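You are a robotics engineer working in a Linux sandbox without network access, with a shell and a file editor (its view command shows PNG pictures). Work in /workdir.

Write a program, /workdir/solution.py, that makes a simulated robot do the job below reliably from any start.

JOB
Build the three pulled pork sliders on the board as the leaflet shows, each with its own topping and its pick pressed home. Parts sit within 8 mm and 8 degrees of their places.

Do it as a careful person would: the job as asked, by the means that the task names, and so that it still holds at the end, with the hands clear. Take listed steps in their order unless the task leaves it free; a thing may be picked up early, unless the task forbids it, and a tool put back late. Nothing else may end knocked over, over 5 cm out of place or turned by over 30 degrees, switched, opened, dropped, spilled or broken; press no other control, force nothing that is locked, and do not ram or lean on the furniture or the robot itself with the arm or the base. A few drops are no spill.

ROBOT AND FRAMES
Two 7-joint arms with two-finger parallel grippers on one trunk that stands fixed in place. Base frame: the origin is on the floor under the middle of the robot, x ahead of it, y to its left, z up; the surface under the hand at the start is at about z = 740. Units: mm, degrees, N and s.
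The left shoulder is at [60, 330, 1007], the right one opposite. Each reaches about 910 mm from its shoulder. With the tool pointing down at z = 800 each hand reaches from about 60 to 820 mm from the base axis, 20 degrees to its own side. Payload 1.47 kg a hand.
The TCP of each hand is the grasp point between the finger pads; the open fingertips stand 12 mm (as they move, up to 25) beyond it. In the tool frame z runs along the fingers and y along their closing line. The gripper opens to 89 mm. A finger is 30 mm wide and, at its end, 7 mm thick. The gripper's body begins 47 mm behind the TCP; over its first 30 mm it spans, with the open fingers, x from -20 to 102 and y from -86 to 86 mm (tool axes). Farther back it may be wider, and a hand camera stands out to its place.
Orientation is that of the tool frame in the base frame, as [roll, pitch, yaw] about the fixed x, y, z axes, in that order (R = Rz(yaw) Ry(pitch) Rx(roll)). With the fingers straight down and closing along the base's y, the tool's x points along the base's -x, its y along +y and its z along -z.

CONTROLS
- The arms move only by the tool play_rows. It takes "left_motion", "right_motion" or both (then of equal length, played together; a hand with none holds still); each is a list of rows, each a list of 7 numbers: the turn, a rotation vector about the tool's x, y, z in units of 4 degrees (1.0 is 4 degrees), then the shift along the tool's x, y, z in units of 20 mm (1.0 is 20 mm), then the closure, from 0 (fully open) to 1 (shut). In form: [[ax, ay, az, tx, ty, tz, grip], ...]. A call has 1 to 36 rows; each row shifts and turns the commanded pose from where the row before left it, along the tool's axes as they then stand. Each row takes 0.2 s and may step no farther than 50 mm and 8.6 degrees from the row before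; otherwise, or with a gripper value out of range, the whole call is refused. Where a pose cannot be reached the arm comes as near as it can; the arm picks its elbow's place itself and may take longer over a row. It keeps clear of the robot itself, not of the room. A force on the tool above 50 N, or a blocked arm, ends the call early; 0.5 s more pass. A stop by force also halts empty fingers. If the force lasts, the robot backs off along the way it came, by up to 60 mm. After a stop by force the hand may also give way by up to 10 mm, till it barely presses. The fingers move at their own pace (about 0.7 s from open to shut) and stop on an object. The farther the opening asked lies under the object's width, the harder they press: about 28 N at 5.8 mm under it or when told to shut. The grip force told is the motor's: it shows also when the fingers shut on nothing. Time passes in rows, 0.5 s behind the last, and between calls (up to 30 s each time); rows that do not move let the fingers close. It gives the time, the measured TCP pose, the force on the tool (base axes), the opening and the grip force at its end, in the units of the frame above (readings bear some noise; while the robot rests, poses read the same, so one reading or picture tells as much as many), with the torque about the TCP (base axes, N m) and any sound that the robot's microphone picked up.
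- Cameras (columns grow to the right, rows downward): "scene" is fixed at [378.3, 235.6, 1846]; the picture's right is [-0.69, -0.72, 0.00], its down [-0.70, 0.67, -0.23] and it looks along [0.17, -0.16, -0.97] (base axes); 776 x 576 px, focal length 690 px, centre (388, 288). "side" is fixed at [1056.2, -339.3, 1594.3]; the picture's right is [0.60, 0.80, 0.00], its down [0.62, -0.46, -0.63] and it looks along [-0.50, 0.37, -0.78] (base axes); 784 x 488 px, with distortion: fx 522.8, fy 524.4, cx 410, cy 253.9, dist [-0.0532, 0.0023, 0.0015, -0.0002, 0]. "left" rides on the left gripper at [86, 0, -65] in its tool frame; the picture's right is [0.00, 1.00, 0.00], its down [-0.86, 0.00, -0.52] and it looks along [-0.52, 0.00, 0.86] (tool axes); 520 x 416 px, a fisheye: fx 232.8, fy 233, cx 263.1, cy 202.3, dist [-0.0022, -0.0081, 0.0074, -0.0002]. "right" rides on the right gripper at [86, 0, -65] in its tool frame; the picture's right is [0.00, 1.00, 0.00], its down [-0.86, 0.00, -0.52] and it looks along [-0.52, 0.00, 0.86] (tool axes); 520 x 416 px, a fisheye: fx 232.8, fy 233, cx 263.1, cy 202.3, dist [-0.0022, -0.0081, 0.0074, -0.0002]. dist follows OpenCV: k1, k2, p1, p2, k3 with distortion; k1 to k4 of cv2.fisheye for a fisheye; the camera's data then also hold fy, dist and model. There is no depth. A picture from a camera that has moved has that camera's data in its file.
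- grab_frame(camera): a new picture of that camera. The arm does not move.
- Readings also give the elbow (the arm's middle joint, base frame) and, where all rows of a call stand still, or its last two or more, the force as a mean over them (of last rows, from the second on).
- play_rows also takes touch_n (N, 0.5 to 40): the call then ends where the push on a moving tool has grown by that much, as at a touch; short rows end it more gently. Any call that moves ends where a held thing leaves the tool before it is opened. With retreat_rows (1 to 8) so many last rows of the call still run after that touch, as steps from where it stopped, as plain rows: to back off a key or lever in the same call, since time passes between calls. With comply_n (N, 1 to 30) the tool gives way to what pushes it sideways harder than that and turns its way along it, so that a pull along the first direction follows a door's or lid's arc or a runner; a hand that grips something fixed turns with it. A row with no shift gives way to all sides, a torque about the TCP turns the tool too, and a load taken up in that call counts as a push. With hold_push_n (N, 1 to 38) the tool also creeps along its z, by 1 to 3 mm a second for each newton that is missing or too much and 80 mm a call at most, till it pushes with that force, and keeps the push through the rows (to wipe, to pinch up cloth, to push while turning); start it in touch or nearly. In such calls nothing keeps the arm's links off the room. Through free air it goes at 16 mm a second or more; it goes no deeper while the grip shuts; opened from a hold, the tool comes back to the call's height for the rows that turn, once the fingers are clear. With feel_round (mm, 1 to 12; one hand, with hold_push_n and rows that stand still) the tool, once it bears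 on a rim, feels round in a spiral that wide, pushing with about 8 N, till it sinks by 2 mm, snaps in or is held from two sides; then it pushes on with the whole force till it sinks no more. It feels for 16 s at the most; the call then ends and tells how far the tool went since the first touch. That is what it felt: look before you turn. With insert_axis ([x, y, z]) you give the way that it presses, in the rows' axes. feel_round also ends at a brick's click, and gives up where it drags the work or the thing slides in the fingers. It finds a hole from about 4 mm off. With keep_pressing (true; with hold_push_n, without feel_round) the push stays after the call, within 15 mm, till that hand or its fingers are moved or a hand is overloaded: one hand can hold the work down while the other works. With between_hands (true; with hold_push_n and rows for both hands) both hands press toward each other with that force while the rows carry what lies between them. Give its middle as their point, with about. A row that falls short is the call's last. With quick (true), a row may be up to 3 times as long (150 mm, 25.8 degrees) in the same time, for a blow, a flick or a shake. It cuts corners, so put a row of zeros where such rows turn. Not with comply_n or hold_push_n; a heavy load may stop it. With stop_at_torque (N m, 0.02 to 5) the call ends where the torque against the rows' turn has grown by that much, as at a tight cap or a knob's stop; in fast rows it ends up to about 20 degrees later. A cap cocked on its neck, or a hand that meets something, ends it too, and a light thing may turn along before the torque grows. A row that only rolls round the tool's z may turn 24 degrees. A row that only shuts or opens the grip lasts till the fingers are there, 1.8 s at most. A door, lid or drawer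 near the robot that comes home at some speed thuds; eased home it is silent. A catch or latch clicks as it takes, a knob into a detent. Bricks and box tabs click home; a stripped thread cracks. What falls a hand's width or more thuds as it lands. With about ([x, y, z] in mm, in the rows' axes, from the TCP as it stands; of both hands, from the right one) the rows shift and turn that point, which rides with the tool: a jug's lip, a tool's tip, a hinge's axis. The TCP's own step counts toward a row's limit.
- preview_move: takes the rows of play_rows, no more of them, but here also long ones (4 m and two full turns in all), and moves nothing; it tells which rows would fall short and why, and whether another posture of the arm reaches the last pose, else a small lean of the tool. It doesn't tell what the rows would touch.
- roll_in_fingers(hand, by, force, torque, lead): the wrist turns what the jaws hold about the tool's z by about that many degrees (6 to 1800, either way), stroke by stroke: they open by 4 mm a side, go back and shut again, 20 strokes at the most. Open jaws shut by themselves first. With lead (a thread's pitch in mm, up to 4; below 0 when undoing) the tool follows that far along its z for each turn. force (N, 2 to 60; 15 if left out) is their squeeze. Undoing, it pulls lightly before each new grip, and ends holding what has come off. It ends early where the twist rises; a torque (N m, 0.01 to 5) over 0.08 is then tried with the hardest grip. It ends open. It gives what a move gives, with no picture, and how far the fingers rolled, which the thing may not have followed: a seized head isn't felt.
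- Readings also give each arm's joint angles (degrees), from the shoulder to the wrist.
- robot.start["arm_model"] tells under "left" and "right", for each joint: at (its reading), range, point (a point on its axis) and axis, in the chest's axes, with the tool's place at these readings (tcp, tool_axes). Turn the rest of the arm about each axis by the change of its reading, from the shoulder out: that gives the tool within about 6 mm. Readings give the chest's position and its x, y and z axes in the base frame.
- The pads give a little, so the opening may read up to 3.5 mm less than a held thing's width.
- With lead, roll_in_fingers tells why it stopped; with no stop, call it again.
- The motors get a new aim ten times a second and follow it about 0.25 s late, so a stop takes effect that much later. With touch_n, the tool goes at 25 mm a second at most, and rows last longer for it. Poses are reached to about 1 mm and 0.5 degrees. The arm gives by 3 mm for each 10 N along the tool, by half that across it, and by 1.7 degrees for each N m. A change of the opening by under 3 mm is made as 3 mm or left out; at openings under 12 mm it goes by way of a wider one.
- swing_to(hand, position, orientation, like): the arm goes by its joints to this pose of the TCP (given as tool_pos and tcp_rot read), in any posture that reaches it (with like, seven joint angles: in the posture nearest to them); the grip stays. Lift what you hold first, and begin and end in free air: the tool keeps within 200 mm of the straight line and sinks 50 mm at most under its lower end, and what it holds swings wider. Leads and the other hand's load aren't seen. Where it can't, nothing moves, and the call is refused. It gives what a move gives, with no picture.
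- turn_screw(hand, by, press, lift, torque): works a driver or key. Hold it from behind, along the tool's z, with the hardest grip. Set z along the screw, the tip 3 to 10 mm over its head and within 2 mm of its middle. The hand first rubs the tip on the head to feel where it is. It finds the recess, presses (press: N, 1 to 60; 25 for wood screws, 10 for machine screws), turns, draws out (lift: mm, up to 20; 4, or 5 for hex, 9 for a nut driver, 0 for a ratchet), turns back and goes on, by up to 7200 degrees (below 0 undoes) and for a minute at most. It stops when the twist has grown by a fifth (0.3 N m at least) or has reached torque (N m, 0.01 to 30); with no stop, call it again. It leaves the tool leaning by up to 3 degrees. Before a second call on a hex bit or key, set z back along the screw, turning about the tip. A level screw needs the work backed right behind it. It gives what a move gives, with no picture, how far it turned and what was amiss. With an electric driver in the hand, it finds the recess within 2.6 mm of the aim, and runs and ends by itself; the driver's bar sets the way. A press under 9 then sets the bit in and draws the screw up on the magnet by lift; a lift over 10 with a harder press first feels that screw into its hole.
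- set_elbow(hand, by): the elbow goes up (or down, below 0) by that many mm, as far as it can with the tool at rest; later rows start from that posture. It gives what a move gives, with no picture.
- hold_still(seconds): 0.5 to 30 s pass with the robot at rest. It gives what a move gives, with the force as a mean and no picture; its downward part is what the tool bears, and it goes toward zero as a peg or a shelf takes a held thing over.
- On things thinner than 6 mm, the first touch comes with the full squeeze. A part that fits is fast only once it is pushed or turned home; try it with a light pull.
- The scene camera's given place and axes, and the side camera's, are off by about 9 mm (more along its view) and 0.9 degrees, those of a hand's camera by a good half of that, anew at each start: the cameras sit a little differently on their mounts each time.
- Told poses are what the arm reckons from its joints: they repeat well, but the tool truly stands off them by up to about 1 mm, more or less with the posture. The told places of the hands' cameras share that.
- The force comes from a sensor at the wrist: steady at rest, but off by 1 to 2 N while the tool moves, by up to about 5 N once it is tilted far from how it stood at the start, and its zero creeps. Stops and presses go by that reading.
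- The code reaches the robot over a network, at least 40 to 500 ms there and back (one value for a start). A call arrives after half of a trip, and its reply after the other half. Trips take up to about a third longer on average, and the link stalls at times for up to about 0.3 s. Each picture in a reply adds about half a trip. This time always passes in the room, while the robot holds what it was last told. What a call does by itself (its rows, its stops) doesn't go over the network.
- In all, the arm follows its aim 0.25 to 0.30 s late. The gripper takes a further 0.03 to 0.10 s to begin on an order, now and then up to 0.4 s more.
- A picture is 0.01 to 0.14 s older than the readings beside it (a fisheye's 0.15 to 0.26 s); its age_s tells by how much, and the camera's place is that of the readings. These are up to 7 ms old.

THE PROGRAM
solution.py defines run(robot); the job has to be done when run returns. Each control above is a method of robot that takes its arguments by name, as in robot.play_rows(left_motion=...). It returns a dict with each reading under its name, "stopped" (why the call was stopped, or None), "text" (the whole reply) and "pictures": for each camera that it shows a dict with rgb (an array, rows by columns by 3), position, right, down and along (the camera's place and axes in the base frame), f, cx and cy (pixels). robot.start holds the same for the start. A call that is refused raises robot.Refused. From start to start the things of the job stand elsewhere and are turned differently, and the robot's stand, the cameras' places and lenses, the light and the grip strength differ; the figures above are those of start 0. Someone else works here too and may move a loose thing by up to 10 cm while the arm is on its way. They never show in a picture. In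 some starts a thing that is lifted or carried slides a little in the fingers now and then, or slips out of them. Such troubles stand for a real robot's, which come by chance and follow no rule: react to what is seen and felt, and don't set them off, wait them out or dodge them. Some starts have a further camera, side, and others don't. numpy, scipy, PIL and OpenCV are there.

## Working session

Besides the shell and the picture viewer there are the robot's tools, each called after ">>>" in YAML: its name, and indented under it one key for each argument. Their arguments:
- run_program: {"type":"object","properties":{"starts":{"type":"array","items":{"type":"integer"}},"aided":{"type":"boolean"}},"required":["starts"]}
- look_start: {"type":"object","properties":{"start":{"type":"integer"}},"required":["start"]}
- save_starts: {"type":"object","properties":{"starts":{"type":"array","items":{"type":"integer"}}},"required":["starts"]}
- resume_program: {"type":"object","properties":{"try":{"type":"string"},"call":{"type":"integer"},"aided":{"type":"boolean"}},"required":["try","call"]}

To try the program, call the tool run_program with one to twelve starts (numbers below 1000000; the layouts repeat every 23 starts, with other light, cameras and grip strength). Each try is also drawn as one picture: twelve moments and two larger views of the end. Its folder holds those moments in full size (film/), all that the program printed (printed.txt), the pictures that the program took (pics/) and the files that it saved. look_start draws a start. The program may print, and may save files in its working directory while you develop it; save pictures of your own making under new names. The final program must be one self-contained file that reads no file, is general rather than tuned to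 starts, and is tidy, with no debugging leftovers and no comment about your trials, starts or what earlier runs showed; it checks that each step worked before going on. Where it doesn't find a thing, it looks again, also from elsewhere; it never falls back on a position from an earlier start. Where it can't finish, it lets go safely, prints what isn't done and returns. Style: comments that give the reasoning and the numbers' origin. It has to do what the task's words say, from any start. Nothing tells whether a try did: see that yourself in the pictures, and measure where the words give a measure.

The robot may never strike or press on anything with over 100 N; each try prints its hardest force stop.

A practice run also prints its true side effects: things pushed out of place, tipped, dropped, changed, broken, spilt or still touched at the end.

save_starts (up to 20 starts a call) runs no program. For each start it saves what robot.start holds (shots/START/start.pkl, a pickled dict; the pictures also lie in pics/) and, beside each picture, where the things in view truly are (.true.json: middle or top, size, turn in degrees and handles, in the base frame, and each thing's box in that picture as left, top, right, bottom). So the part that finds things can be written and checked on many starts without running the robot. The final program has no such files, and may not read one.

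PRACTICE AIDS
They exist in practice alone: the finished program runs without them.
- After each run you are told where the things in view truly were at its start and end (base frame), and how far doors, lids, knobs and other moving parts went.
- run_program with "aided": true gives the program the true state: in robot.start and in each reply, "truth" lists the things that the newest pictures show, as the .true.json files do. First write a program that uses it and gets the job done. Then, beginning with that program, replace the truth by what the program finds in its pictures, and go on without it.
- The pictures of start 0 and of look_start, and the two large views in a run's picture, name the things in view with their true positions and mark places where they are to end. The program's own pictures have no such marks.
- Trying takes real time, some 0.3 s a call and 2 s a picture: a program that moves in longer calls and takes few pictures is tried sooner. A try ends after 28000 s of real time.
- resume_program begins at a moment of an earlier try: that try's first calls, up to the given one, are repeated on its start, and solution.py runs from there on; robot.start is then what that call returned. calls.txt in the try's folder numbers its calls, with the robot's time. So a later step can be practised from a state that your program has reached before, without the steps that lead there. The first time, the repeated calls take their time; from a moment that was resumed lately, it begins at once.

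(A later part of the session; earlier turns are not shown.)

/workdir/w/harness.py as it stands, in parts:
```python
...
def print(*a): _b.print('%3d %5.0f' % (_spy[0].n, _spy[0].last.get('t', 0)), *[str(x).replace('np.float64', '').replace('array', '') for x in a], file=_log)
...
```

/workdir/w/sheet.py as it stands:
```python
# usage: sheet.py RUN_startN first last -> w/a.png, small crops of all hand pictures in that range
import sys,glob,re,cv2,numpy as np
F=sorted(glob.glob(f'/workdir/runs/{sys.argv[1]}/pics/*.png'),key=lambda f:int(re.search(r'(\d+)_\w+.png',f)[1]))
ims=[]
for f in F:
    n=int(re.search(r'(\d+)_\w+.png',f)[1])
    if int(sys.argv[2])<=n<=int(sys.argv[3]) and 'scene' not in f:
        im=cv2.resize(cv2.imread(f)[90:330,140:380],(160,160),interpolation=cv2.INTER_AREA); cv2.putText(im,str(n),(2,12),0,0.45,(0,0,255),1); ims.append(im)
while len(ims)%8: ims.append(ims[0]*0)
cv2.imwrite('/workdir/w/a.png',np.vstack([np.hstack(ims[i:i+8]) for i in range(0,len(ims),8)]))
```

>>> run_program:
  starts: [336,337,338,339,340,341,342,343,344,345,346,347]
  aided: false

```text
start 336: the program ran to its end; ended at 565 s after 319 calls; force stops 0; side effects: none; picture: runs/087_start336/film.png
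truly, at the start (base frame, mm): slider board middle [539.0, 40.0, 749.0], turned 20.0 degrees; bun bottom middle [663.0, 427.0, 752.0], turned -110.0 degrees; pulled pork portion middle [681.0, -236.0, 753.0], turned -79.0 degrees; coleslaw portion middle [520.0, -246.0, 749.0], turned -101.0 degrees; bun top middle [751.0, 395.0, 757.0], turned -110.0 degrees; bun bottom middle [634.0, 347.0, 752.0], turned -110.0 degrees; pulled pork portion middle [696.0, -320.0, 753.0], turned -79.0 degrees; pickle slice middle [506.0, -323.0, 749.0], turned -101.0 degrees; bun top middle [722.0, 315.0, 757.0], turned -110.0 degrees; bun bottom middle [605.0, 268.0, 752.0], turned -110.0 degrees; pulled pork portion middle [712.0, -404.0, 753.0], turned -79.0 degrees; onion slice middle [535.0, -169.0, 749.0], turned -101.0 degrees; bun top middle [694.0, 236.0, 757.0], turned -110.0 degrees; yellow pick middle [754.0, 54.0, 777.0], turned -85.0 degrees; green pick middle [758.0, 9.0, 777.0], turned -85.0 degrees; purple pick middle [750.0, 98.0, 777.0], turned -85.0 degrees
truly, at the end (base frame, mm): slider board middle [539.0, 40.0, 749.0], turned 20.0 degrees; bun bottom middle [456.0, 9.0, 766.0], turned -157.0 degrees; pulled pork portion middle [621.0, 71.0, 783.0], turned -52.0 degrees; coleslaw portion middle [623.0, 71.0, 797.0], turned -76.0 degrees; bun top middle [456.0, 10.0, 815.0], turned -153.0 degrees; bun bottom middle [539.0, 41.0, 766.0], turned -143.0 degrees; pulled pork portion middle [539.0, 40.0, 783.0], turned -41.0 degrees; pickle slice middle [539.0, 40.0, 796.0], turned -64.0 degrees; bun top middle [540.0, 40.0, 814.0], turned -140.0 degrees; bun bottom middle [622.0, 72.0, 766.0], turned -127.0 degrees; pulled pork portion middle [457.0,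 9.0, 783.0], turned -34.0 degrees; onion slice middle [458.0, 10.0, 797.0], turned -78.0 degrees; bun top middle [625.0, 70.0, 815.0], turned -126.0 degrees; yellow pick middle [625.0, 70.0, 838.0], turned -105.0 degrees; green pick middle [540.0, 40.0, 837.0], turned -93.0 degrees; purple pick middle [456.0, 10.0, 838.0], turned -106.0 degrees
The three sliders are built.

start 337: the program ran to its end; ended at 495 s after 322 calls; force stops 0; side effects: none; picture: runs/087_start337/film.png
truly, at the start (base frame, mm): slider board middle [498.0, 22.0, 749.0], turned 37.0 degrees; bun bottom middle [575.0, 430.0, 752.0], turned -92.0 degrees; pulled pork portion middle [708.0, -202.0, 753.0], turned -85.0 degrees; coleslaw portion middle [525.0, -267.0, 749.0], turned -75.0 degrees; bun top middle [669.0, 427.0, 757.0], turned -92.0 degrees; bun bottom middle [572.0, 345.0, 752.0], turned -92.0 degrees; pulled pork portion middle [715.0, -286.0, 753.0], turned -85.0 degrees; pickle slice middle [545.0, -343.0, 749.0], turned -75.0 degrees; bun top middle [666.0, 342.0, 757.0], turned -92.0 degrees; bun bottom middle [569.0, 260.0, 752.0], turned -92.0 degrees; pulled pork portion middle [723.0, -371.0, 753.0], turned -85.0 degrees; onion slice middle [505.0, -192.0, 749.0], turned -75.0 degrees; bun top middle [663.0, 257.0, 757.0], turned -92.0 degrees; yellow pick middle [730.0, 40.0, 777.0], turned -99.0 degrees; green pick middle [723.0, -5.0, 777.0], turned -99.0 degrees; purple pick middle [736.0, 84.0, 777.0], turned -99.0 degrees
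truly, at the end (base frame, mm): slider board middle [498.0, 22.0, 749.0], turned 37.0 degrees; bun bottom middle [427.0, -31.0, 766.0], turned -146.0 degrees; pulled pork portion middle [569.0, 76.0, 783.0], turned -59.0 degrees; coleslaw portion middle [568.0, 74.0, 797.0], turned -45.0 degrees; bun top middle [427.0, -31.0, 815.0], turned -146.0 degrees; bun bottom middle [496.0, 22.0, 766.0], turned -130.0 degrees; pulled pork portion middle [497.0, 21.0, 783.0], turned -50.0 degrees; pickle slice middle [498.0, 22.0, 796.0], turned 40.0 degrees; bun top middle [498.0, 22.0, 815.0], turned -128.0 degrees; bun bottom middle [569.0, 76.0, 766.0], turned -110.0 degrees; pulled pork portion middle [426.0, -31.0, 783.0], turned -42.0 degrees; onion slice middle [427.0, -28.0, 797.0], turned -54.0 degrees; bun top middle [570.0, 74.0, 815.0], turned -111.0 degrees; yellow pick middle [570.0, 74.0, 838.0], turned -107.0 degrees; green pick middle [498.0, 22.0, 837.0], turned -65.0 degrees; purple pick middle [427.0, -31.0, 838.0], turned -124.0 degrees
The three sliders are built.

start 338: the program ran to its end; ended at 534 s after 319 calls; force stops 0; side effects: none; picture: runs/087_start338/film.png
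truly, at the start (base frame, mm): slider board middle [525.0, 123.0, 749.0], turned -162.0 degrees; bun bottom middle [675.0, 537.0, 752.0], turned -89.0 degrees; pulled pork portion middle [697.0, -117.0, 753.0], turned -82.0 degrees; coleslaw portion middle [524.0, -126.0, 749.0], turned -102.0 degrees; bun top middle [769.0, 539.0, 757.0], turned -89.0 degrees; bun bottom middle [677.0, 453.0, 752.0], turned -89.0 degrees; pulled pork portion middle [708.0, -202.0, 753.0], turned -82.0 degrees; pickle slice middle [508.0, -202.0, 749.0], turned -102.0 degrees; bun top middle [771.0, 455.0, 757.0], turned -89.0 degrees; bun bottom middle [679.0, 368.0, 752.0], turned -89.0 degrees; pulled pork portion middle [720.0, -286.0, 753.0], turned -82.0 degrees; onion slice middle [541.0, -49.0, 749.0], turned -102.0 degrees; bun top middle [772.0, 370.0, 757.0], turned -89.0 degrees; yellow pick middle [765.0, 139.0, 777.0], turned -122.0 degrees; green pick middle [741.0, 101.0, 777.0], turned -122.0 degrees; purple pick middle [789.0, 177.0, 777.0], turned -122.0 degrees
truly, at the end (base frame, mm): slider board middle [525.0, 123.0, 749.0], turned -162.0 degrees; bun bottom middle [440.0, 96.0, 766.0], turned -134.0 degrees; pulled pork portion middle [609.0, 151.0, 783.0], turned -60.0 degrees; coleslaw portion middle [609.0, 151.0, 797.0], turned -85.0 degrees; bun top middle [441.0, 95.0, 815.0], turned -135.0 degrees; bun bottom middle [524.0, 124.0, 766.0], turned -123.0 degrees; pulled pork portion middle [524.0, 122.0, 783.0], turned -49.0 degrees; pickle slice middle [524.0, 123.0, 797.0], turned -74.0 degrees; bun top middle [527.0, 122.0, 815.0], turned -124.0 degrees; bun bottom middle [610.0, 151.0, 766.0], turned -112.0 degrees; pulled pork portion middle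 [439.0, 94.0, 783.0], turned -38.0 degrees; onion slice middle [440.0, 95.0, 797.0], turned -84.0 degrees; bun top middle [610.0, 150.0, 815.0], turned -111.0 degrees; yellow pick middle [610.0, 150.0, 838.0], turned -125.0 degrees; green pick middle [527.0, 122.0, 838.0], turned -127.0 degrees; purple pick middle [441.0, 95.0, 838.0], turned -143.0 degrees
The three sliders are built.

start 339: the program ran to its end; ended at 1737 s after 935 calls; force stops 0; side effects: none; picture: runs/087_start339/film.png
truly, at the start (base frame, mm): slider board middle [519.0, 100.0, 749.0], turned 68.0 degrees; bun bottom middle [670.0, 530.0, 752.0], turned -107.0 degrees; pulled pork portion middle [767.0, -88.0, 753.0], turned -101.0 degrees; coleslaw portion middle [558.0, -207.0, 749.0], turned -81.0 degrees; bun top middle [760.0, 502.0, 757.0], turned -107.0 degrees; bun bottom middle [645.0, 449.0, 752.0], turned -107.0 degrees; pulled pork portion middle [751.0, -171.0, 753.0], turned -101.0 degrees; pickle slice middle [570.0, -284.0, 749.0], turned -81.0 degrees; bun top middle [734.0, 421.0, 757.0], turned -107.0 degrees; bun bottom middle [620.0, 368.0, 752.0], turned -107.0 degrees; pulled pork portion middle [735.0, -255.0, 753.0], turned -101.0 degrees; onion slice middle [545.0, -130.0, 749.0], turned -81.0 degrees; bun top middle [709.0, 340.0, 757.0], turned -107.0 degrees; yellow pick middle [742.0, 154.0, 777.0], turned -74.0 degrees; green pick middle [754.0, 111.0, 777.0], turned -74.0 degrees; purple pick middle [729.0, 197.0, 777.0], turned -74.0 degrees
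truly, at the end (base frame, mm): slider board middle [519.0, 100.0, 749.0], turned 68.0 degrees; bun bottom middle [486.0, 19.0, 766.0], turned 154.0 degrees; pulled pork portion middle [553.0, 184.0, 783.0], turned -74.0 degrees; coleslaw portion middle [554.0, 183.0, 797.0], turned -42.0 degrees; bun top middle [486.0, 18.0, 815.0], turned 155.0 degrees; bun bottom middle [554.0, 182.0, 766.0], turned -150.0 degrees; pulled pork portion middle [518.0, 101.0, 783.0], turned -130.0 degrees; pickle slice middle [519.0, 100.0, 797.0], turned -43.0 degrees; bun top middle [519.0, 102.0, 815.0], turned -145.0 degrees; bun bottom middle [519.0, 101.0, 766.0], turned -138.0 degrees; pulled pork portion middle [485.0, 18.0, 783.0], turned -66.0 degrees; onion slice middle [486.0, 19.0, 797.0], turned -64.0 degrees; bun top middle [556.0, 183.0, 815.0], turned -122.0 degrees; yellow pick middle [556.0, 183.0, 838.0], turned -75.0 degrees; green pick middle [580.0, 130.0, 763.0], turned -112.0 degrees; purple pick middle [729.0, 197.0, 777.0], turned -74.0 degrees
Looking again: the board's rings do not agree between the pictures.
Setback: the coleslaw slipped out of the fingers.
Setback: the bun top slipped out of the fingers.
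Setback: the green pick slipped out of the fingers.
Setback: no green pick is found.
Setback: no green pick is found.
Setback: no green pick is found.
Setback: no green pick is found.
Setback: no green pick is found.
Setback: no green pick is found.
Stopped: no green pick is found. Not done: the green pick of slider 2, the purple pick of slider 3.

start 340: the program ran to its end; ended at 506 s after 326 calls; force stops 0; side effects: none; picture: runs/087_start340/film.png
truly, at the start (base frame, mm): slider board middle [555.0, 63.0, 749.0], turned -148.0 degrees; bun bottom middle [623.0, 463.0, 752.0], turned -75.0 degrees; pulled pork portion middle [741.0, -175.0, 753.0], turned -89.0 degrees; coleslaw portion middle [586.0, -252.0, 749.0], turned -95.0 degrees; bun top middle [714.0, 487.0, 757.0], turned -75.0 degrees; bun bottom middle [645.0, 381.0, 752.0], turned -75.0 degrees; pulled pork portion middle [743.0, -259.0, 753.0], turned -89.0 degrees; pickle slice middle [579.0, -330.0, 749.0], turned -95.0 degrees; bun top middle [736.0, 405.0, 757.0], turned -75.0 degrees; bun bottom middle [667.0, 299.0, 752.0], turned -75.0 degrees; pulled pork portion middle [745.0, -344.0, 753.0], turned -89.0 degrees; onion slice middle [592.0, -174.0, 749.0], turned -95.0 degrees; bun top middle [758.0, 323.0, 757.0], turned -75.0 degrees; yellow pick middle [756.0, 18.0, 777.0], turned -84.0 degrees; green pick middle [761.0, -27.0, 777.0], turned -84.0 degrees; purple pick middle [751.0, 63.0, 777.0], turned -84.0 degrees
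truly, at the end (base frame, mm): slider board middle [555.0, 63.0, 749.0], turned -148.0 degrees; bun bottom middle [480.0, 17.0, 766.0], turned -139.0 degrees; pulled pork portion middle [630.0, 110.0, 783.0], turned -64.0 degrees; coleslaw portion middle [631.0, 108.0, 797.0], turned -65.0 degrees; bun top middle [482.0, 16.0, 815.0], turned -125.0 degrees; bun bottom middle [554.0, 63.0, 766.0], turned -124.0 degrees; pulled pork portion middle [553.0, 63.0, 783.0], turned -57.0 degrees; pickle slice middle [555.0, 63.0, 796.0], turned 4.0 degrees; bun top middle [555.0, 63.0, 815.0], turned -109.0 degrees; bun bottom middle [629.0, 111.0, 766.0], turned -83.0 degrees; pulled pork portion middle [480.0, 14.0, 783.0], turned -44.0 degrees; onion slice middle [480.0, 15.0, 797.0], turned -72.0 degrees; bun top middle [630.0, 110.0, 815.0], turned -79.0 degrees; yellow pick middle [630.0, 110.0, 838.0], turned -80.0 degrees; green pick middle [555.0, 63.0, 837.0], turned -68.0 degrees; purple pick middle [482.0, 16.0, 838.0], turned -100.0 degrees
The three sliders are built.

start 341: the program ran to its end; ended at 533 s after 343 calls; force stops 0; side effects: none; picture: runs/087_start341/film.png
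truly, at the start (base frame, mm): slider board middle [585.0, 60.0, 749.0], turned 125.0 degrees; bun bottom middle [650.0, 473.0, 752.0], turned -82.0 degrees; pulled pork portion middle [735.0, -184.0, 753.0], turned -92.0 degrees; coleslaw portion middle [576.0, -262.0, 749.0], turned -97.0 degrees; bun top middle [743.0, 487.0, 757.0], turned -82.0 degrees; bun bottom middle [662.0, 389.0, 752.0], turned -82.0 degrees; pulled pork portion middle [733.0, -269.0, 753.0], turned -92.0 degrees; pickle slice middle [566.0, -339.0, 749.0], turned -97.0 degrees; bun top middle [755.0, 403.0, 757.0], turned -82.0 degrees; bun bottom middle [675.0, 305.0, 752.0], turned -82.0 degrees; pulled pork portion middle [730.0, -354.0, 753.0], turned -92.0 degrees; onion slice middle [586.0, -185.0, 749.0], turned -97.0 degrees; bun top middle [768.0, 319.0, 757.0], turned -82.0 degrees; yellow pick middle [771.0, 19.0, 777.0], turned -93.0 degrees; green pick middle [769.0, -26.0, 777.0], turned -93.0 degrees; purple pick middle [774.0, 64.0, 777.0], turned -93.0 degrees
truly, at the end (base frame, mm): slider board middle [585.0, 60.0, 749.0], turned 125.0 degrees; bun bottom middle [533.0, 133.0, 766.0], turned -119.0 degrees; pulled pork portion middle [635.0, -14.0, 783.0], turned -74.0 degrees; coleslaw portion middle [533.0, 130.0, 797.0], turned -60.0 degrees; bun top middle [534.0, 132.0, 815.0], turned -118.0 degrees; bun bottom middle [584.0, 59.0, 766.0], turned -109.0 degrees; pulled pork portion middle [585.0, 59.0, 783.0], turned -61.0 degrees; pickle slice middle [585.0, 59.0, 796.0], turned -60.0 degrees; bun top middle [586.0, 59.0, 814.0], turned -114.0 degrees; bun bottom middle [637.0, -13.0, 766.0], turned -94.0 degrees; pulled pork portion middle [532.0,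 130.0, 783.0], turned -46.0 degrees; onion slice middle [636.0, -13.0, 797.0], turned -84.0 degrees; bun top middle [639.0, -12.0, 815.0], turned -96.0 degrees; yellow pick middle [534.0, 132.0, 838.0], turned -92.0 degrees; green pick middle [586.0, 59.0, 837.0], turned -80.0 degrees; purple pick middle [639.0, -12.0, 838.0], turned -103.0 degrees
The three sliders are built.

start 342: the program ran to its end; ended at 533 s after 320 calls; force stops 0; side effects: none; picture: runs/087_start342/film.png
truly, at the start (base frame, mm): slider board middle [516.0, 60.0, 749.0], turned 21.0 degrees; bun bottom middle [620.0, 483.0, 752.0], turned -117.0 degrees; pulled pork portion middle [766.0, -170.0, 753.0], turned -94.0 degrees; coleslaw portion middle [547.0, -228.0, 749.0], turned -85.0 degrees; bun top middle [703.0, 440.0, 757.0], turned -117.0 degrees; bun bottom middle [581.0, 407.0, 752.0], turned -117.0 degrees; pulled pork portion middle [761.0, -255.0, 753.0], turned -94.0 degrees; pickle slice middle [554.0, -305.0, 749.0], turned -85.0 degrees; bun top middle [665.0, 364.0, 757.0], turned -117.0 degrees; bun bottom middle [542.0, 331.0, 752.0], turned -117.0 degrees; pulled pork portion middle [755.0, -340.0, 753.0], turned -94.0 degrees; onion slice middle [541.0, -150.0, 749.0], turned -85.0 degrees; bun top middle [626.0, 289.0, 757.0], turned -117.0 degrees; yellow pick middle [735.0, 71.0, 777.0], turned -92.0 degrees; green pick middle [733.0, 26.0, 777.0], turned -92.0 degrees; purple pick middle [737.0, 116.0, 777.0], turned -92.0 degrees
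truly, at the end (base frame, mm): slider board middle [516.0, 60.0, 749.0], turned 21.0 degrees; bun bottom middle [434.0, 29.0, 766.0], turned -172.0 degrees; pulled pork portion middle [597.0, 92.0, 783.0], turned -67.0 degrees; coleslaw portion middle [599.0, 91.0, 797.0], turned -58.0 degrees; bun top middle [435.0, 29.0, 815.0], turned -165.0 degrees; bun bottom middle [515.0, 60.0, 766.0], turned -156.0 degrees; pulled pork portion middle [515.0, 60.0, 783.0], turned -59.0 degrees; pickle slice middle [515.0, 60.0, 796.0], turned -47.0 degrees; bun top middle [516.0, 60.0, 814.0], turned -152.0 degrees; bun bottom middle [598.0, 92.0, 766.0], turned -141.0 degrees; pulled pork portion middle [433.0, 28.0, 783.0], turned -48.0 degrees; onion slice middle [434.0, 29.0, 797.0], turned -61.0 degrees; bun top middle [600.0, 91.0, 815.0], turned -138.0 degrees; yellow pick middle [600.0, 91.0, 838.0], turned -96.0 degrees; green pick middle [515.0, 60.0, 837.0], turned -98.0 degrees; purple pick middle [435.0, 29.0, 838.0], turned -114.0 degrees
The three sliders are built.

start 343: the program ran to its end; ended at 523 s after 326 calls; force stops 0; side effects: none; picture: runs/087_start343/film.png
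truly, at the start (base frame, mm): slider board middle [499.0, 119.0, 749.0], turned -23.0 degrees; bun bottom middle [565.0, 509.0, 752.0], turned -114.0 degrees; pulled pork portion middle [715.0, -70.0, 753.0], turned -85.0 degrees; coleslaw portion middle [537.0, -194.0, 749.0], turned -69.0 degrees; bun top middle [651.0, 470.0, 757.0], turned -114.0 degrees; bun bottom middle [530.0, 431.0, 752.0], turned -114.0 degrees; pulled pork portion middle [723.0, -154.0, 753.0], turned -85.0 degrees; pickle slice middle [565.0, -267.0, 749.0], turned -69.0 degrees; bun top middle [616.0, 393.0, 757.0], turned -114.0 degrees; bun bottom middle [496.0, 354.0, 752.0], turned -114.0 degrees; pulled pork portion middle [731.0, -239.0, 753.0], turned -85.0 degrees; onion slice middle [509.0, -121.0, 749.0], turned -69.0 degrees; bun top middle [581.0, 315.0, 757.0], turned -114.0 degrees; yellow pick middle [771.0, 79.0, 777.0], turned -79.0 degrees; green pick middle [779.0, 35.0, 777.0], turned -79.0 degrees; purple pick middle [762.0, 123.0, 777.0], turned -79.0 degrees
truly, at the end (base frame, mm): slider board middle [499.0, 119.0, 749.0], turned -23.0 degrees; bun bottom middle [418.0, 152.0, 766.0], turned -161.0 degrees; pulled pork portion middle [581.0, 82.0, 783.0], turned -67.0 degrees; coleslaw portion middle [418.0, 151.0, 797.0], turned -32.0 degrees; bun top middle [419.0, 152.0, 815.0], turned -140.0 degrees; bun bottom middle [499.0, 120.0, 766.0], turned -152.0 degrees; pulled pork portion middle [498.0, 117.0, 783.0], turned -54.0 degrees; pickle slice middle [500.0, 118.0, 796.0], turned -75.0 degrees; bun top middle [500.0, 117.0, 814.0], turned -148.0 degrees; bun bottom middle [582.0, 85.0, 766.0], turned -142.0 degrees; pulled pork portion middle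 [417.0, 153.0, 783.0], turned -39.0 degrees; onion slice middle [580.0, 84.0, 797.0], turned -56.0 degrees; bun top middle [581.0, 83.0, 815.0], turned -139.0 degrees; yellow pick middle [419.0, 152.0, 838.0], turned -86.0 degrees; green pick middle [500.0, 117.0, 837.0], turned -83.0 degrees; purple pick middle [581.0, 83.0, 838.0], turned -88.0 degrees
The three sliders are built.

start 344: the program ran to its end; ended at 587 s after 324 calls; force stops 0; side effects: none; picture: runs/087_start344/film.png
truly, at the start (base frame, mm): slider board middle [472.0, -18.0, 749.0], turned 179.0 degrees; bun bottom middle [561.0, 379.0, 752.0], turned -105.0 degrees; pulled pork portion middle [749.0, -273.0, 753.0], turned -93.0 degrees; coleslaw portion middle [586.0, -259.0, 749.0], turned -97.0 degrees; bun top middle [651.0, 354.0, 757.0], turned -105.0 degrees; bun bottom middle [538.0, 297.0, 752.0], turned -105.0 degrees; pulled pork portion middle [744.0, -358.0, 753.0], turned -93.0 degrees; pickle slice middle [576.0, -337.0, 749.0], turned -97.0 degrees; bun top middle [629.0, 272.0, 757.0], turned -105.0 degrees; bun bottom middle [515.0, 215.0, 752.0], turned -105.0 degrees; pulled pork portion middle [740.0, -443.0, 753.0], turned -93.0 degrees; onion slice middle [596.0, -182.0, 749.0], turned -97.0 degrees; bun top middle [606.0, 190.0, 757.0], turned -105.0 degrees; yellow pick middle [688.0, 39.0, 777.0], turned -103.0 degrees; green pick middle [678.0, -5.0, 777.0], turned -103.0 degrees; purple pick middle [698.0, 83.0, 777.0], turned -103.0 degrees
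truly, at the end (base frame, mm): slider board middle [472.0, -18.0, 749.0], turned 179.0 degrees; bun bottom middle [384.0, -18.0, 766.0], turned -158.0 degrees; pulled pork portion middle [561.0, -20.0, 783.0], turned -66.0 degrees; coleslaw portion middle [562.0, -19.0, 797.0], turned -73.0 degrees; bun top middle [383.0, -19.0, 815.0], turned -171.0 degrees; bun bottom middle [471.0, -17.0, 766.0], turned -141.0 degrees; pulled pork portion middle [471.0, -20.0, 783.0], turned -54.0 degrees; pickle slice middle [472.0, -18.0, 796.0], turned -60.0 degrees; bun top middle [473.0, -18.0, 815.0], turned -142.0 degrees; bun bottom middle [561.0, -19.0, 766.0], turned -127.0 degrees; pulled pork portion middle [383.0, -19.0, 783.0], turned -39.0 degrees; onion slice middle [382.0, -18.0, 797.0], turned -69.0 degrees; bun top middle [562.0, -18.0, 815.0], turned -95.0 degrees; yellow pick middle [562.0, -18.0, 838.0], turned -113.0 degrees; green pick middle [473.0, -18.0, 837.0], turned -94.0 degrees; purple pick middle [383.0, -19.0, 838.0], turned -129.0 degrees
The three sliders are built.

start 345: the program ran to its end; ended at 574 s after 318 calls; force stops 0; side effects: none; picture: runs/087_start345/film.png
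truly, at the start (base frame, mm): slider board middle [504.0, 106.0, 749.0], turned -109.0 degrees; bun bottom middle [579.0, 522.0, 752.0], turned -75.0 degrees; pulled pork portion middle [728.0, -112.0, 753.0], turned -86.0 degrees; coleslaw portion middle [569.0, -245.0, 749.0], turned -76.0 degrees; bun top middle [670.0, 546.0, 757.0], turned -75.0 degrees; bun bottom middle [601.0, 440.0, 752.0], turned -75.0 degrees; pulled pork portion middle [735.0, -197.0, 753.0], turned -86.0 degrees; pickle slice middle [588.0, -321.0, 749.0], turned -76.0 degrees; bun top middle [692.0, 464.0, 757.0], turned -75.0 degrees; bun bottom middle [623.0, 358.0, 752.0], turned -75.0 degrees; pulled pork portion middle [742.0, -282.0, 753.0], turned -86.0 degrees; onion slice middle [549.0, -169.0, 749.0], turned -76.0 degrees; bun top middle [714.0, 382.0, 757.0], turned -75.0 degrees; yellow pick middle [681.0, 136.0, 777.0], turned -123.0 degrees; green pick middle [657.0, 98.0, 777.0], turned -123.0 degrees; purple pick middle [706.0, 173.0, 777.0], turned -123.0 degrees
truly, at the end (base frame, mm): slider board middle [504.0, 106.0, 749.0], turned -109.0 degrees; bun bottom middle [475.0, 22.0, 766.0], turned -102.0 degrees; pulled pork portion middle [533.0, 190.0, 783.0], turned -56.0 degrees; coleslaw portion middle [533.0, 189.0, 797.0], turned -37.0 degrees; bun top middle [476.0, 21.0, 815.0], turned -101.0 degrees; bun bottom middle [503.0, 107.0, 766.0], turned -113.0 degrees; pulled pork portion middle [504.0, 107.0, 783.0], turned -53.0 degrees; pickle slice middle [504.0, 105.0, 797.0], turned -32.0 degrees; bun top middle [505.0, 105.0, 815.0], turned -114.0 degrees; bun bottom middle [532.0, 189.0, 766.0], turned -79.0 degrees; pulled pork portion middle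 [474.0, 21.0, 783.0], turned -49.0 degrees; onion slice middle [475.0, 21.0, 797.0], turned -54.0 degrees; bun top middle [534.0, 188.0, 815.0], turned -96.0 degrees; yellow pick middle [534.0, 188.0, 838.0], turned -123.0 degrees; green pick middle [505.0, 105.0, 837.0], turned -129.0 degrees; purple pick middle [476.0, 21.0, 838.0], turned -147.0 degrees
The three sliders are built.

start 346: the program ran to its end; ended at 658 s after 413 calls; force stops 0; side effects: none; picture: runs/087_start346/film.png
truly, at the start (base frame, mm): slider board middle [443.0, 39.0, 749.0], turned 40.0 degrees; bun bottom middle [552.0, 430.0, 752.0], turned -73.0 degrees; pulled pork portion middle [692.0, -129.0, 753.0], turned -74.0 degrees; coleslaw portion middle [526.0, -270.0, 749.0], turned -90.0 degrees; bun top middle [642.0, 457.0, 757.0], turned -73.0 degrees; bun bottom middle [577.0, 348.0, 752.0], turned -73.0 degrees; pulled pork portion middle [715.0, -210.0, 753.0], turned -74.0 degrees; pickle slice middle [526.0, -348.0, 749.0], turned -90.0 degrees; bun top middle [667.0, 376.0, 757.0], turned -73.0 degrees; bun bottom middle [602.0, 267.0, 752.0], turned -73.0 degrees; pulled pork portion middle [739.0, -292.0, 753.0], turned -74.0 degrees; onion slice middle [526.0, -192.0, 749.0], turned -90.0 degrees; bun top middle [692.0, 294.0, 757.0], turned -73.0 degrees; yellow pick middle [693.0, 78.0, 777.0], turned -61.0 degrees; green pick middle [714.0, 38.0, 777.0], turned -61.0 degrees; purple pick middle [671.0, 117.0, 777.0], turned -61.0 degrees
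truly, at the end (base frame, mm): slider board middle [443.0, 39.0, 749.0], turned 40.0 degrees; bun bottom middle [376.0, -17.0, 766.0], turned -132.0 degrees; pulled pork portion middle [512.0, 94.0, 783.0], turned -48.0 degrees; coleslaw portion middle [512.0, 96.0, 797.0], turned -54.0 degrees; bun top middle [378.0, -17.0, 815.0], turned -132.0 degrees; bun bottom middle [443.0, 39.0, 766.0], turned -97.0 degrees; pulled pork portion middle [442.0, 39.0, 783.0], turned 20.0 degrees; pickle slice middle [443.0, 40.0, 796.0], turned -86.0 degrees; bun top middle [444.0, 38.0, 814.0], turned -116.0 degrees; bun bottom middle [510.0, 96.0, 766.0], turned -94.0 degrees; pulled pork portion middle [377.0, -19.0, 783.0], turned -33.0 degrees; onion slice middle [377.0, -18.0, 797.0], turned -61.0 degrees; bun top middle [512.0, 96.0, 815.0], turned -98.0 degrees; yellow pick middle [512.0, 96.0, 838.0], turned -68.0 degrees; green pick middle [444.0, 38.0, 837.0], turned -74.0 degrees; purple pick middle [378.0, -17.0, 838.0], turned -90.0 degrees
Setback: the pulled pork of slider 2 is not in its place.
Setback: the pickle slipped out of the fingers.
The three sliders are built.

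start 347: the program ran to its end; ended at 528 s after 327 calls; force stops 0; side effects: none; picture: runs/087_start347/film.png
truly, at the start (base frame, mm): slider board middle [661.0, 105.0, 749.0], turned -84.0 degrees; bun bottom middle [587.0, 508.0, 752.0], turned -89.0 degrees; pulled pork portion middle [713.0, -123.0, 753.0], turned -97.0 degrees; coleslaw portion middle [540.0, -238.0, 749.0], turned -96.0 degrees; bun top middle [681.0, 510.0, 757.0], turned -89.0 degrees; bun bottom middle [589.0, 423.0, 752.0], turned -89.0 degrees; pulled pork portion middle [704.0, -208.0, 753.0], turned -97.0 degrees; pickle slice middle [532.0, -316.0, 749.0], turned -96.0 degrees; bun top middle [683.0, 426.0, 757.0], turned -89.0 degrees; bun bottom middle [592.0, 338.0, 752.0], turned -89.0 degrees; pulled pork portion middle [694.0, -292.0, 753.0], turned -97.0 degrees; onion slice middle [549.0, -161.0, 749.0], turned -96.0 degrees; bun top middle [686.0, 341.0, 757.0], turned -89.0 degrees; yellow pick middle [770.0, 100.0, 777.0], turned -90.0 degrees; green pick middle [770.0, 55.0, 777.0], turned -90.0 degrees; purple pick middle [770.0, 145.0, 777.0], turned -90.0 degrees
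truly, at the end (base frame, mm): slider board middle [662.0, 105.0, 749.0], turned -84.0 degrees; bun bottom middle [651.0, 193.0, 766.0], turned -120.0 degrees; pulled pork portion middle [670.0, 16.0, 783.0], turned -85.0 degrees; coleslaw portion middle [651.0, 193.0, 797.0], turned -59.0 degrees; bun top middle [653.0, 191.0, 815.0], turned -116.0 degrees; bun bottom middle [661.0, 104.0, 766.0], turned -119.0 degrees; pulled pork portion middle [660.0, 105.0, 783.0], turned -71.0 degrees; pickle slice middle [661.0, 105.0, 796.0], turned -62.0 degrees; bun top middle [663.0, 104.0, 814.0], turned -119.0 degrees; bun bottom middle [671.0, 17.0, 766.0], turned -73.0 degrees; pulled pork portion middle [652.0, 192.0, 783.0], turned -60.0 degrees; onion slice middle [672.0, 17.0, 797.0], turned -86.0 degrees; bun top middle [672.0, 17.0, 815.0], turned -113.0 degrees; yellow pick middle [653.0, 191.0, 838.0], turned -70.0 degrees; green pick middle [663.0, 104.0, 837.0], turned -104.0 degrees; purple pick middle [672.0, 17.0, 838.0], turned -103.0 degrees
The three sliders are built.
```

```bash
cd /workdir && cat > w/pc.py <<'EOF'
# usage: pc.py RUN_startN first last -> picture number:call number
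import sys,glob
r=sys.argv[1]; G=[l.split()[0] for l in open(f'/workdir/runs/{r}/calls.txt') if 'grab_frame' in l]
F=sorted([f.split('/')[-1][:-4] for f in glob.glob(f'/workdir/runs/{r}/pics/*.png') if '/000_' not in f],key=lambda f:int(f.split('_')[0]))
print(*[f'{f}:{g}' for f,g in zip(F,G) if int(sys.argv[2])<=int(f.split('_')[0])<=int(sys.argv[3])])
EOF
python3 w/pc.py 087_start339 400 560; python3 w/pc.py 087_start346 120 170; python3 w/sheet.py 087_start339 420 520; cp w/a.png w/a339.png; python3 w/sheet.py 087_start346 105 165
```

```text
401_left:353 407_left:358 425_left:375 427_left:377 430_left:380 442_left:392 444_left:394 447_left:397 451_left:400 454_left:403 457_left:406 459_scene:408 461_left:410 467_left:416 470_left:419 473_left:422 476_left:425 479_left:428 483_left:431 485_left:433 488_left:436 491_left:439 494_left:442 497_left:445 500_left:448 504_right:452 508_left:455 510_left:457 513_right:460 516_left:463 518_left:465 520_left:467 523_left:470 526_left:473 529_left:476 533_left:479 536_left:482 540_right:486 543_left:489 545_left:491 547_left:493 550_left:496 553_left:499 556_left:502 559_scene:505
120_right:97 128_right:104 130_right:106 133_right:109 138_right:113 146_right:120 151_left:124 153_left:126 155_left:128 157_left:130 159_left:132 162_left:134 168_left:140
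```

View /workdir/w/a339.png

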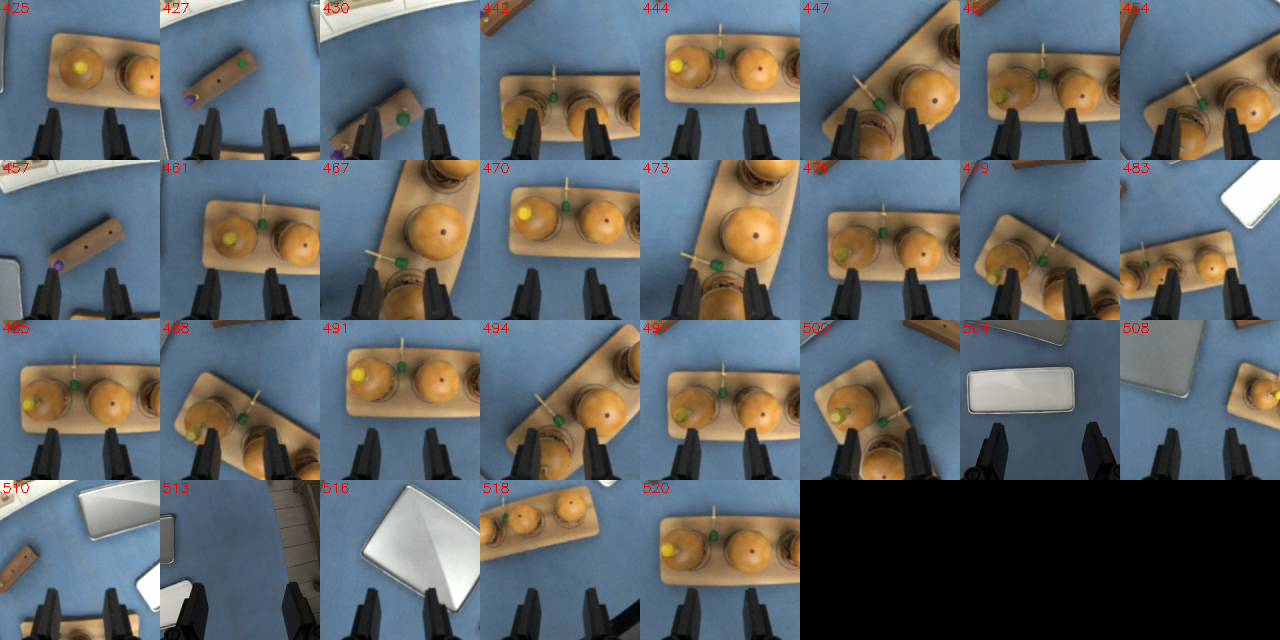

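View /workdir/w/a.png

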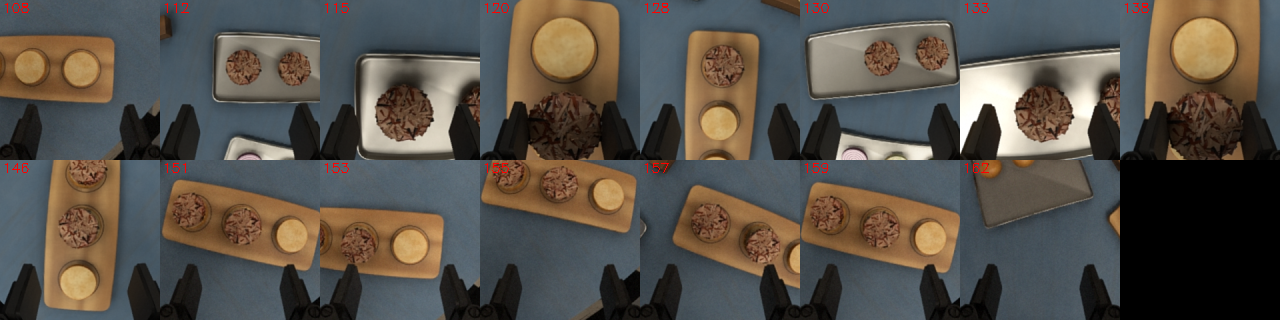

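```bash
cd /workdir && md5sum solution.py w/final_v3.py && wc -l solution.py w/p1.py w/p2.py w/p3.py && ls
```

```text
32c29e61caf5146be7e6792d39d6d455  solution.py
32c29e61caf5146be7e6792d39d6d455  w/final_v3.py
  1367 solution.py
   520 w/p1.py
   193 w/p2.py
   669 w/p3.py
  2749 total
__pycache__
ev.sh
gr.sh
mk.sh
pics
runs
shots
sl.sh
slipmk.sh
solution.py
start0
w
```

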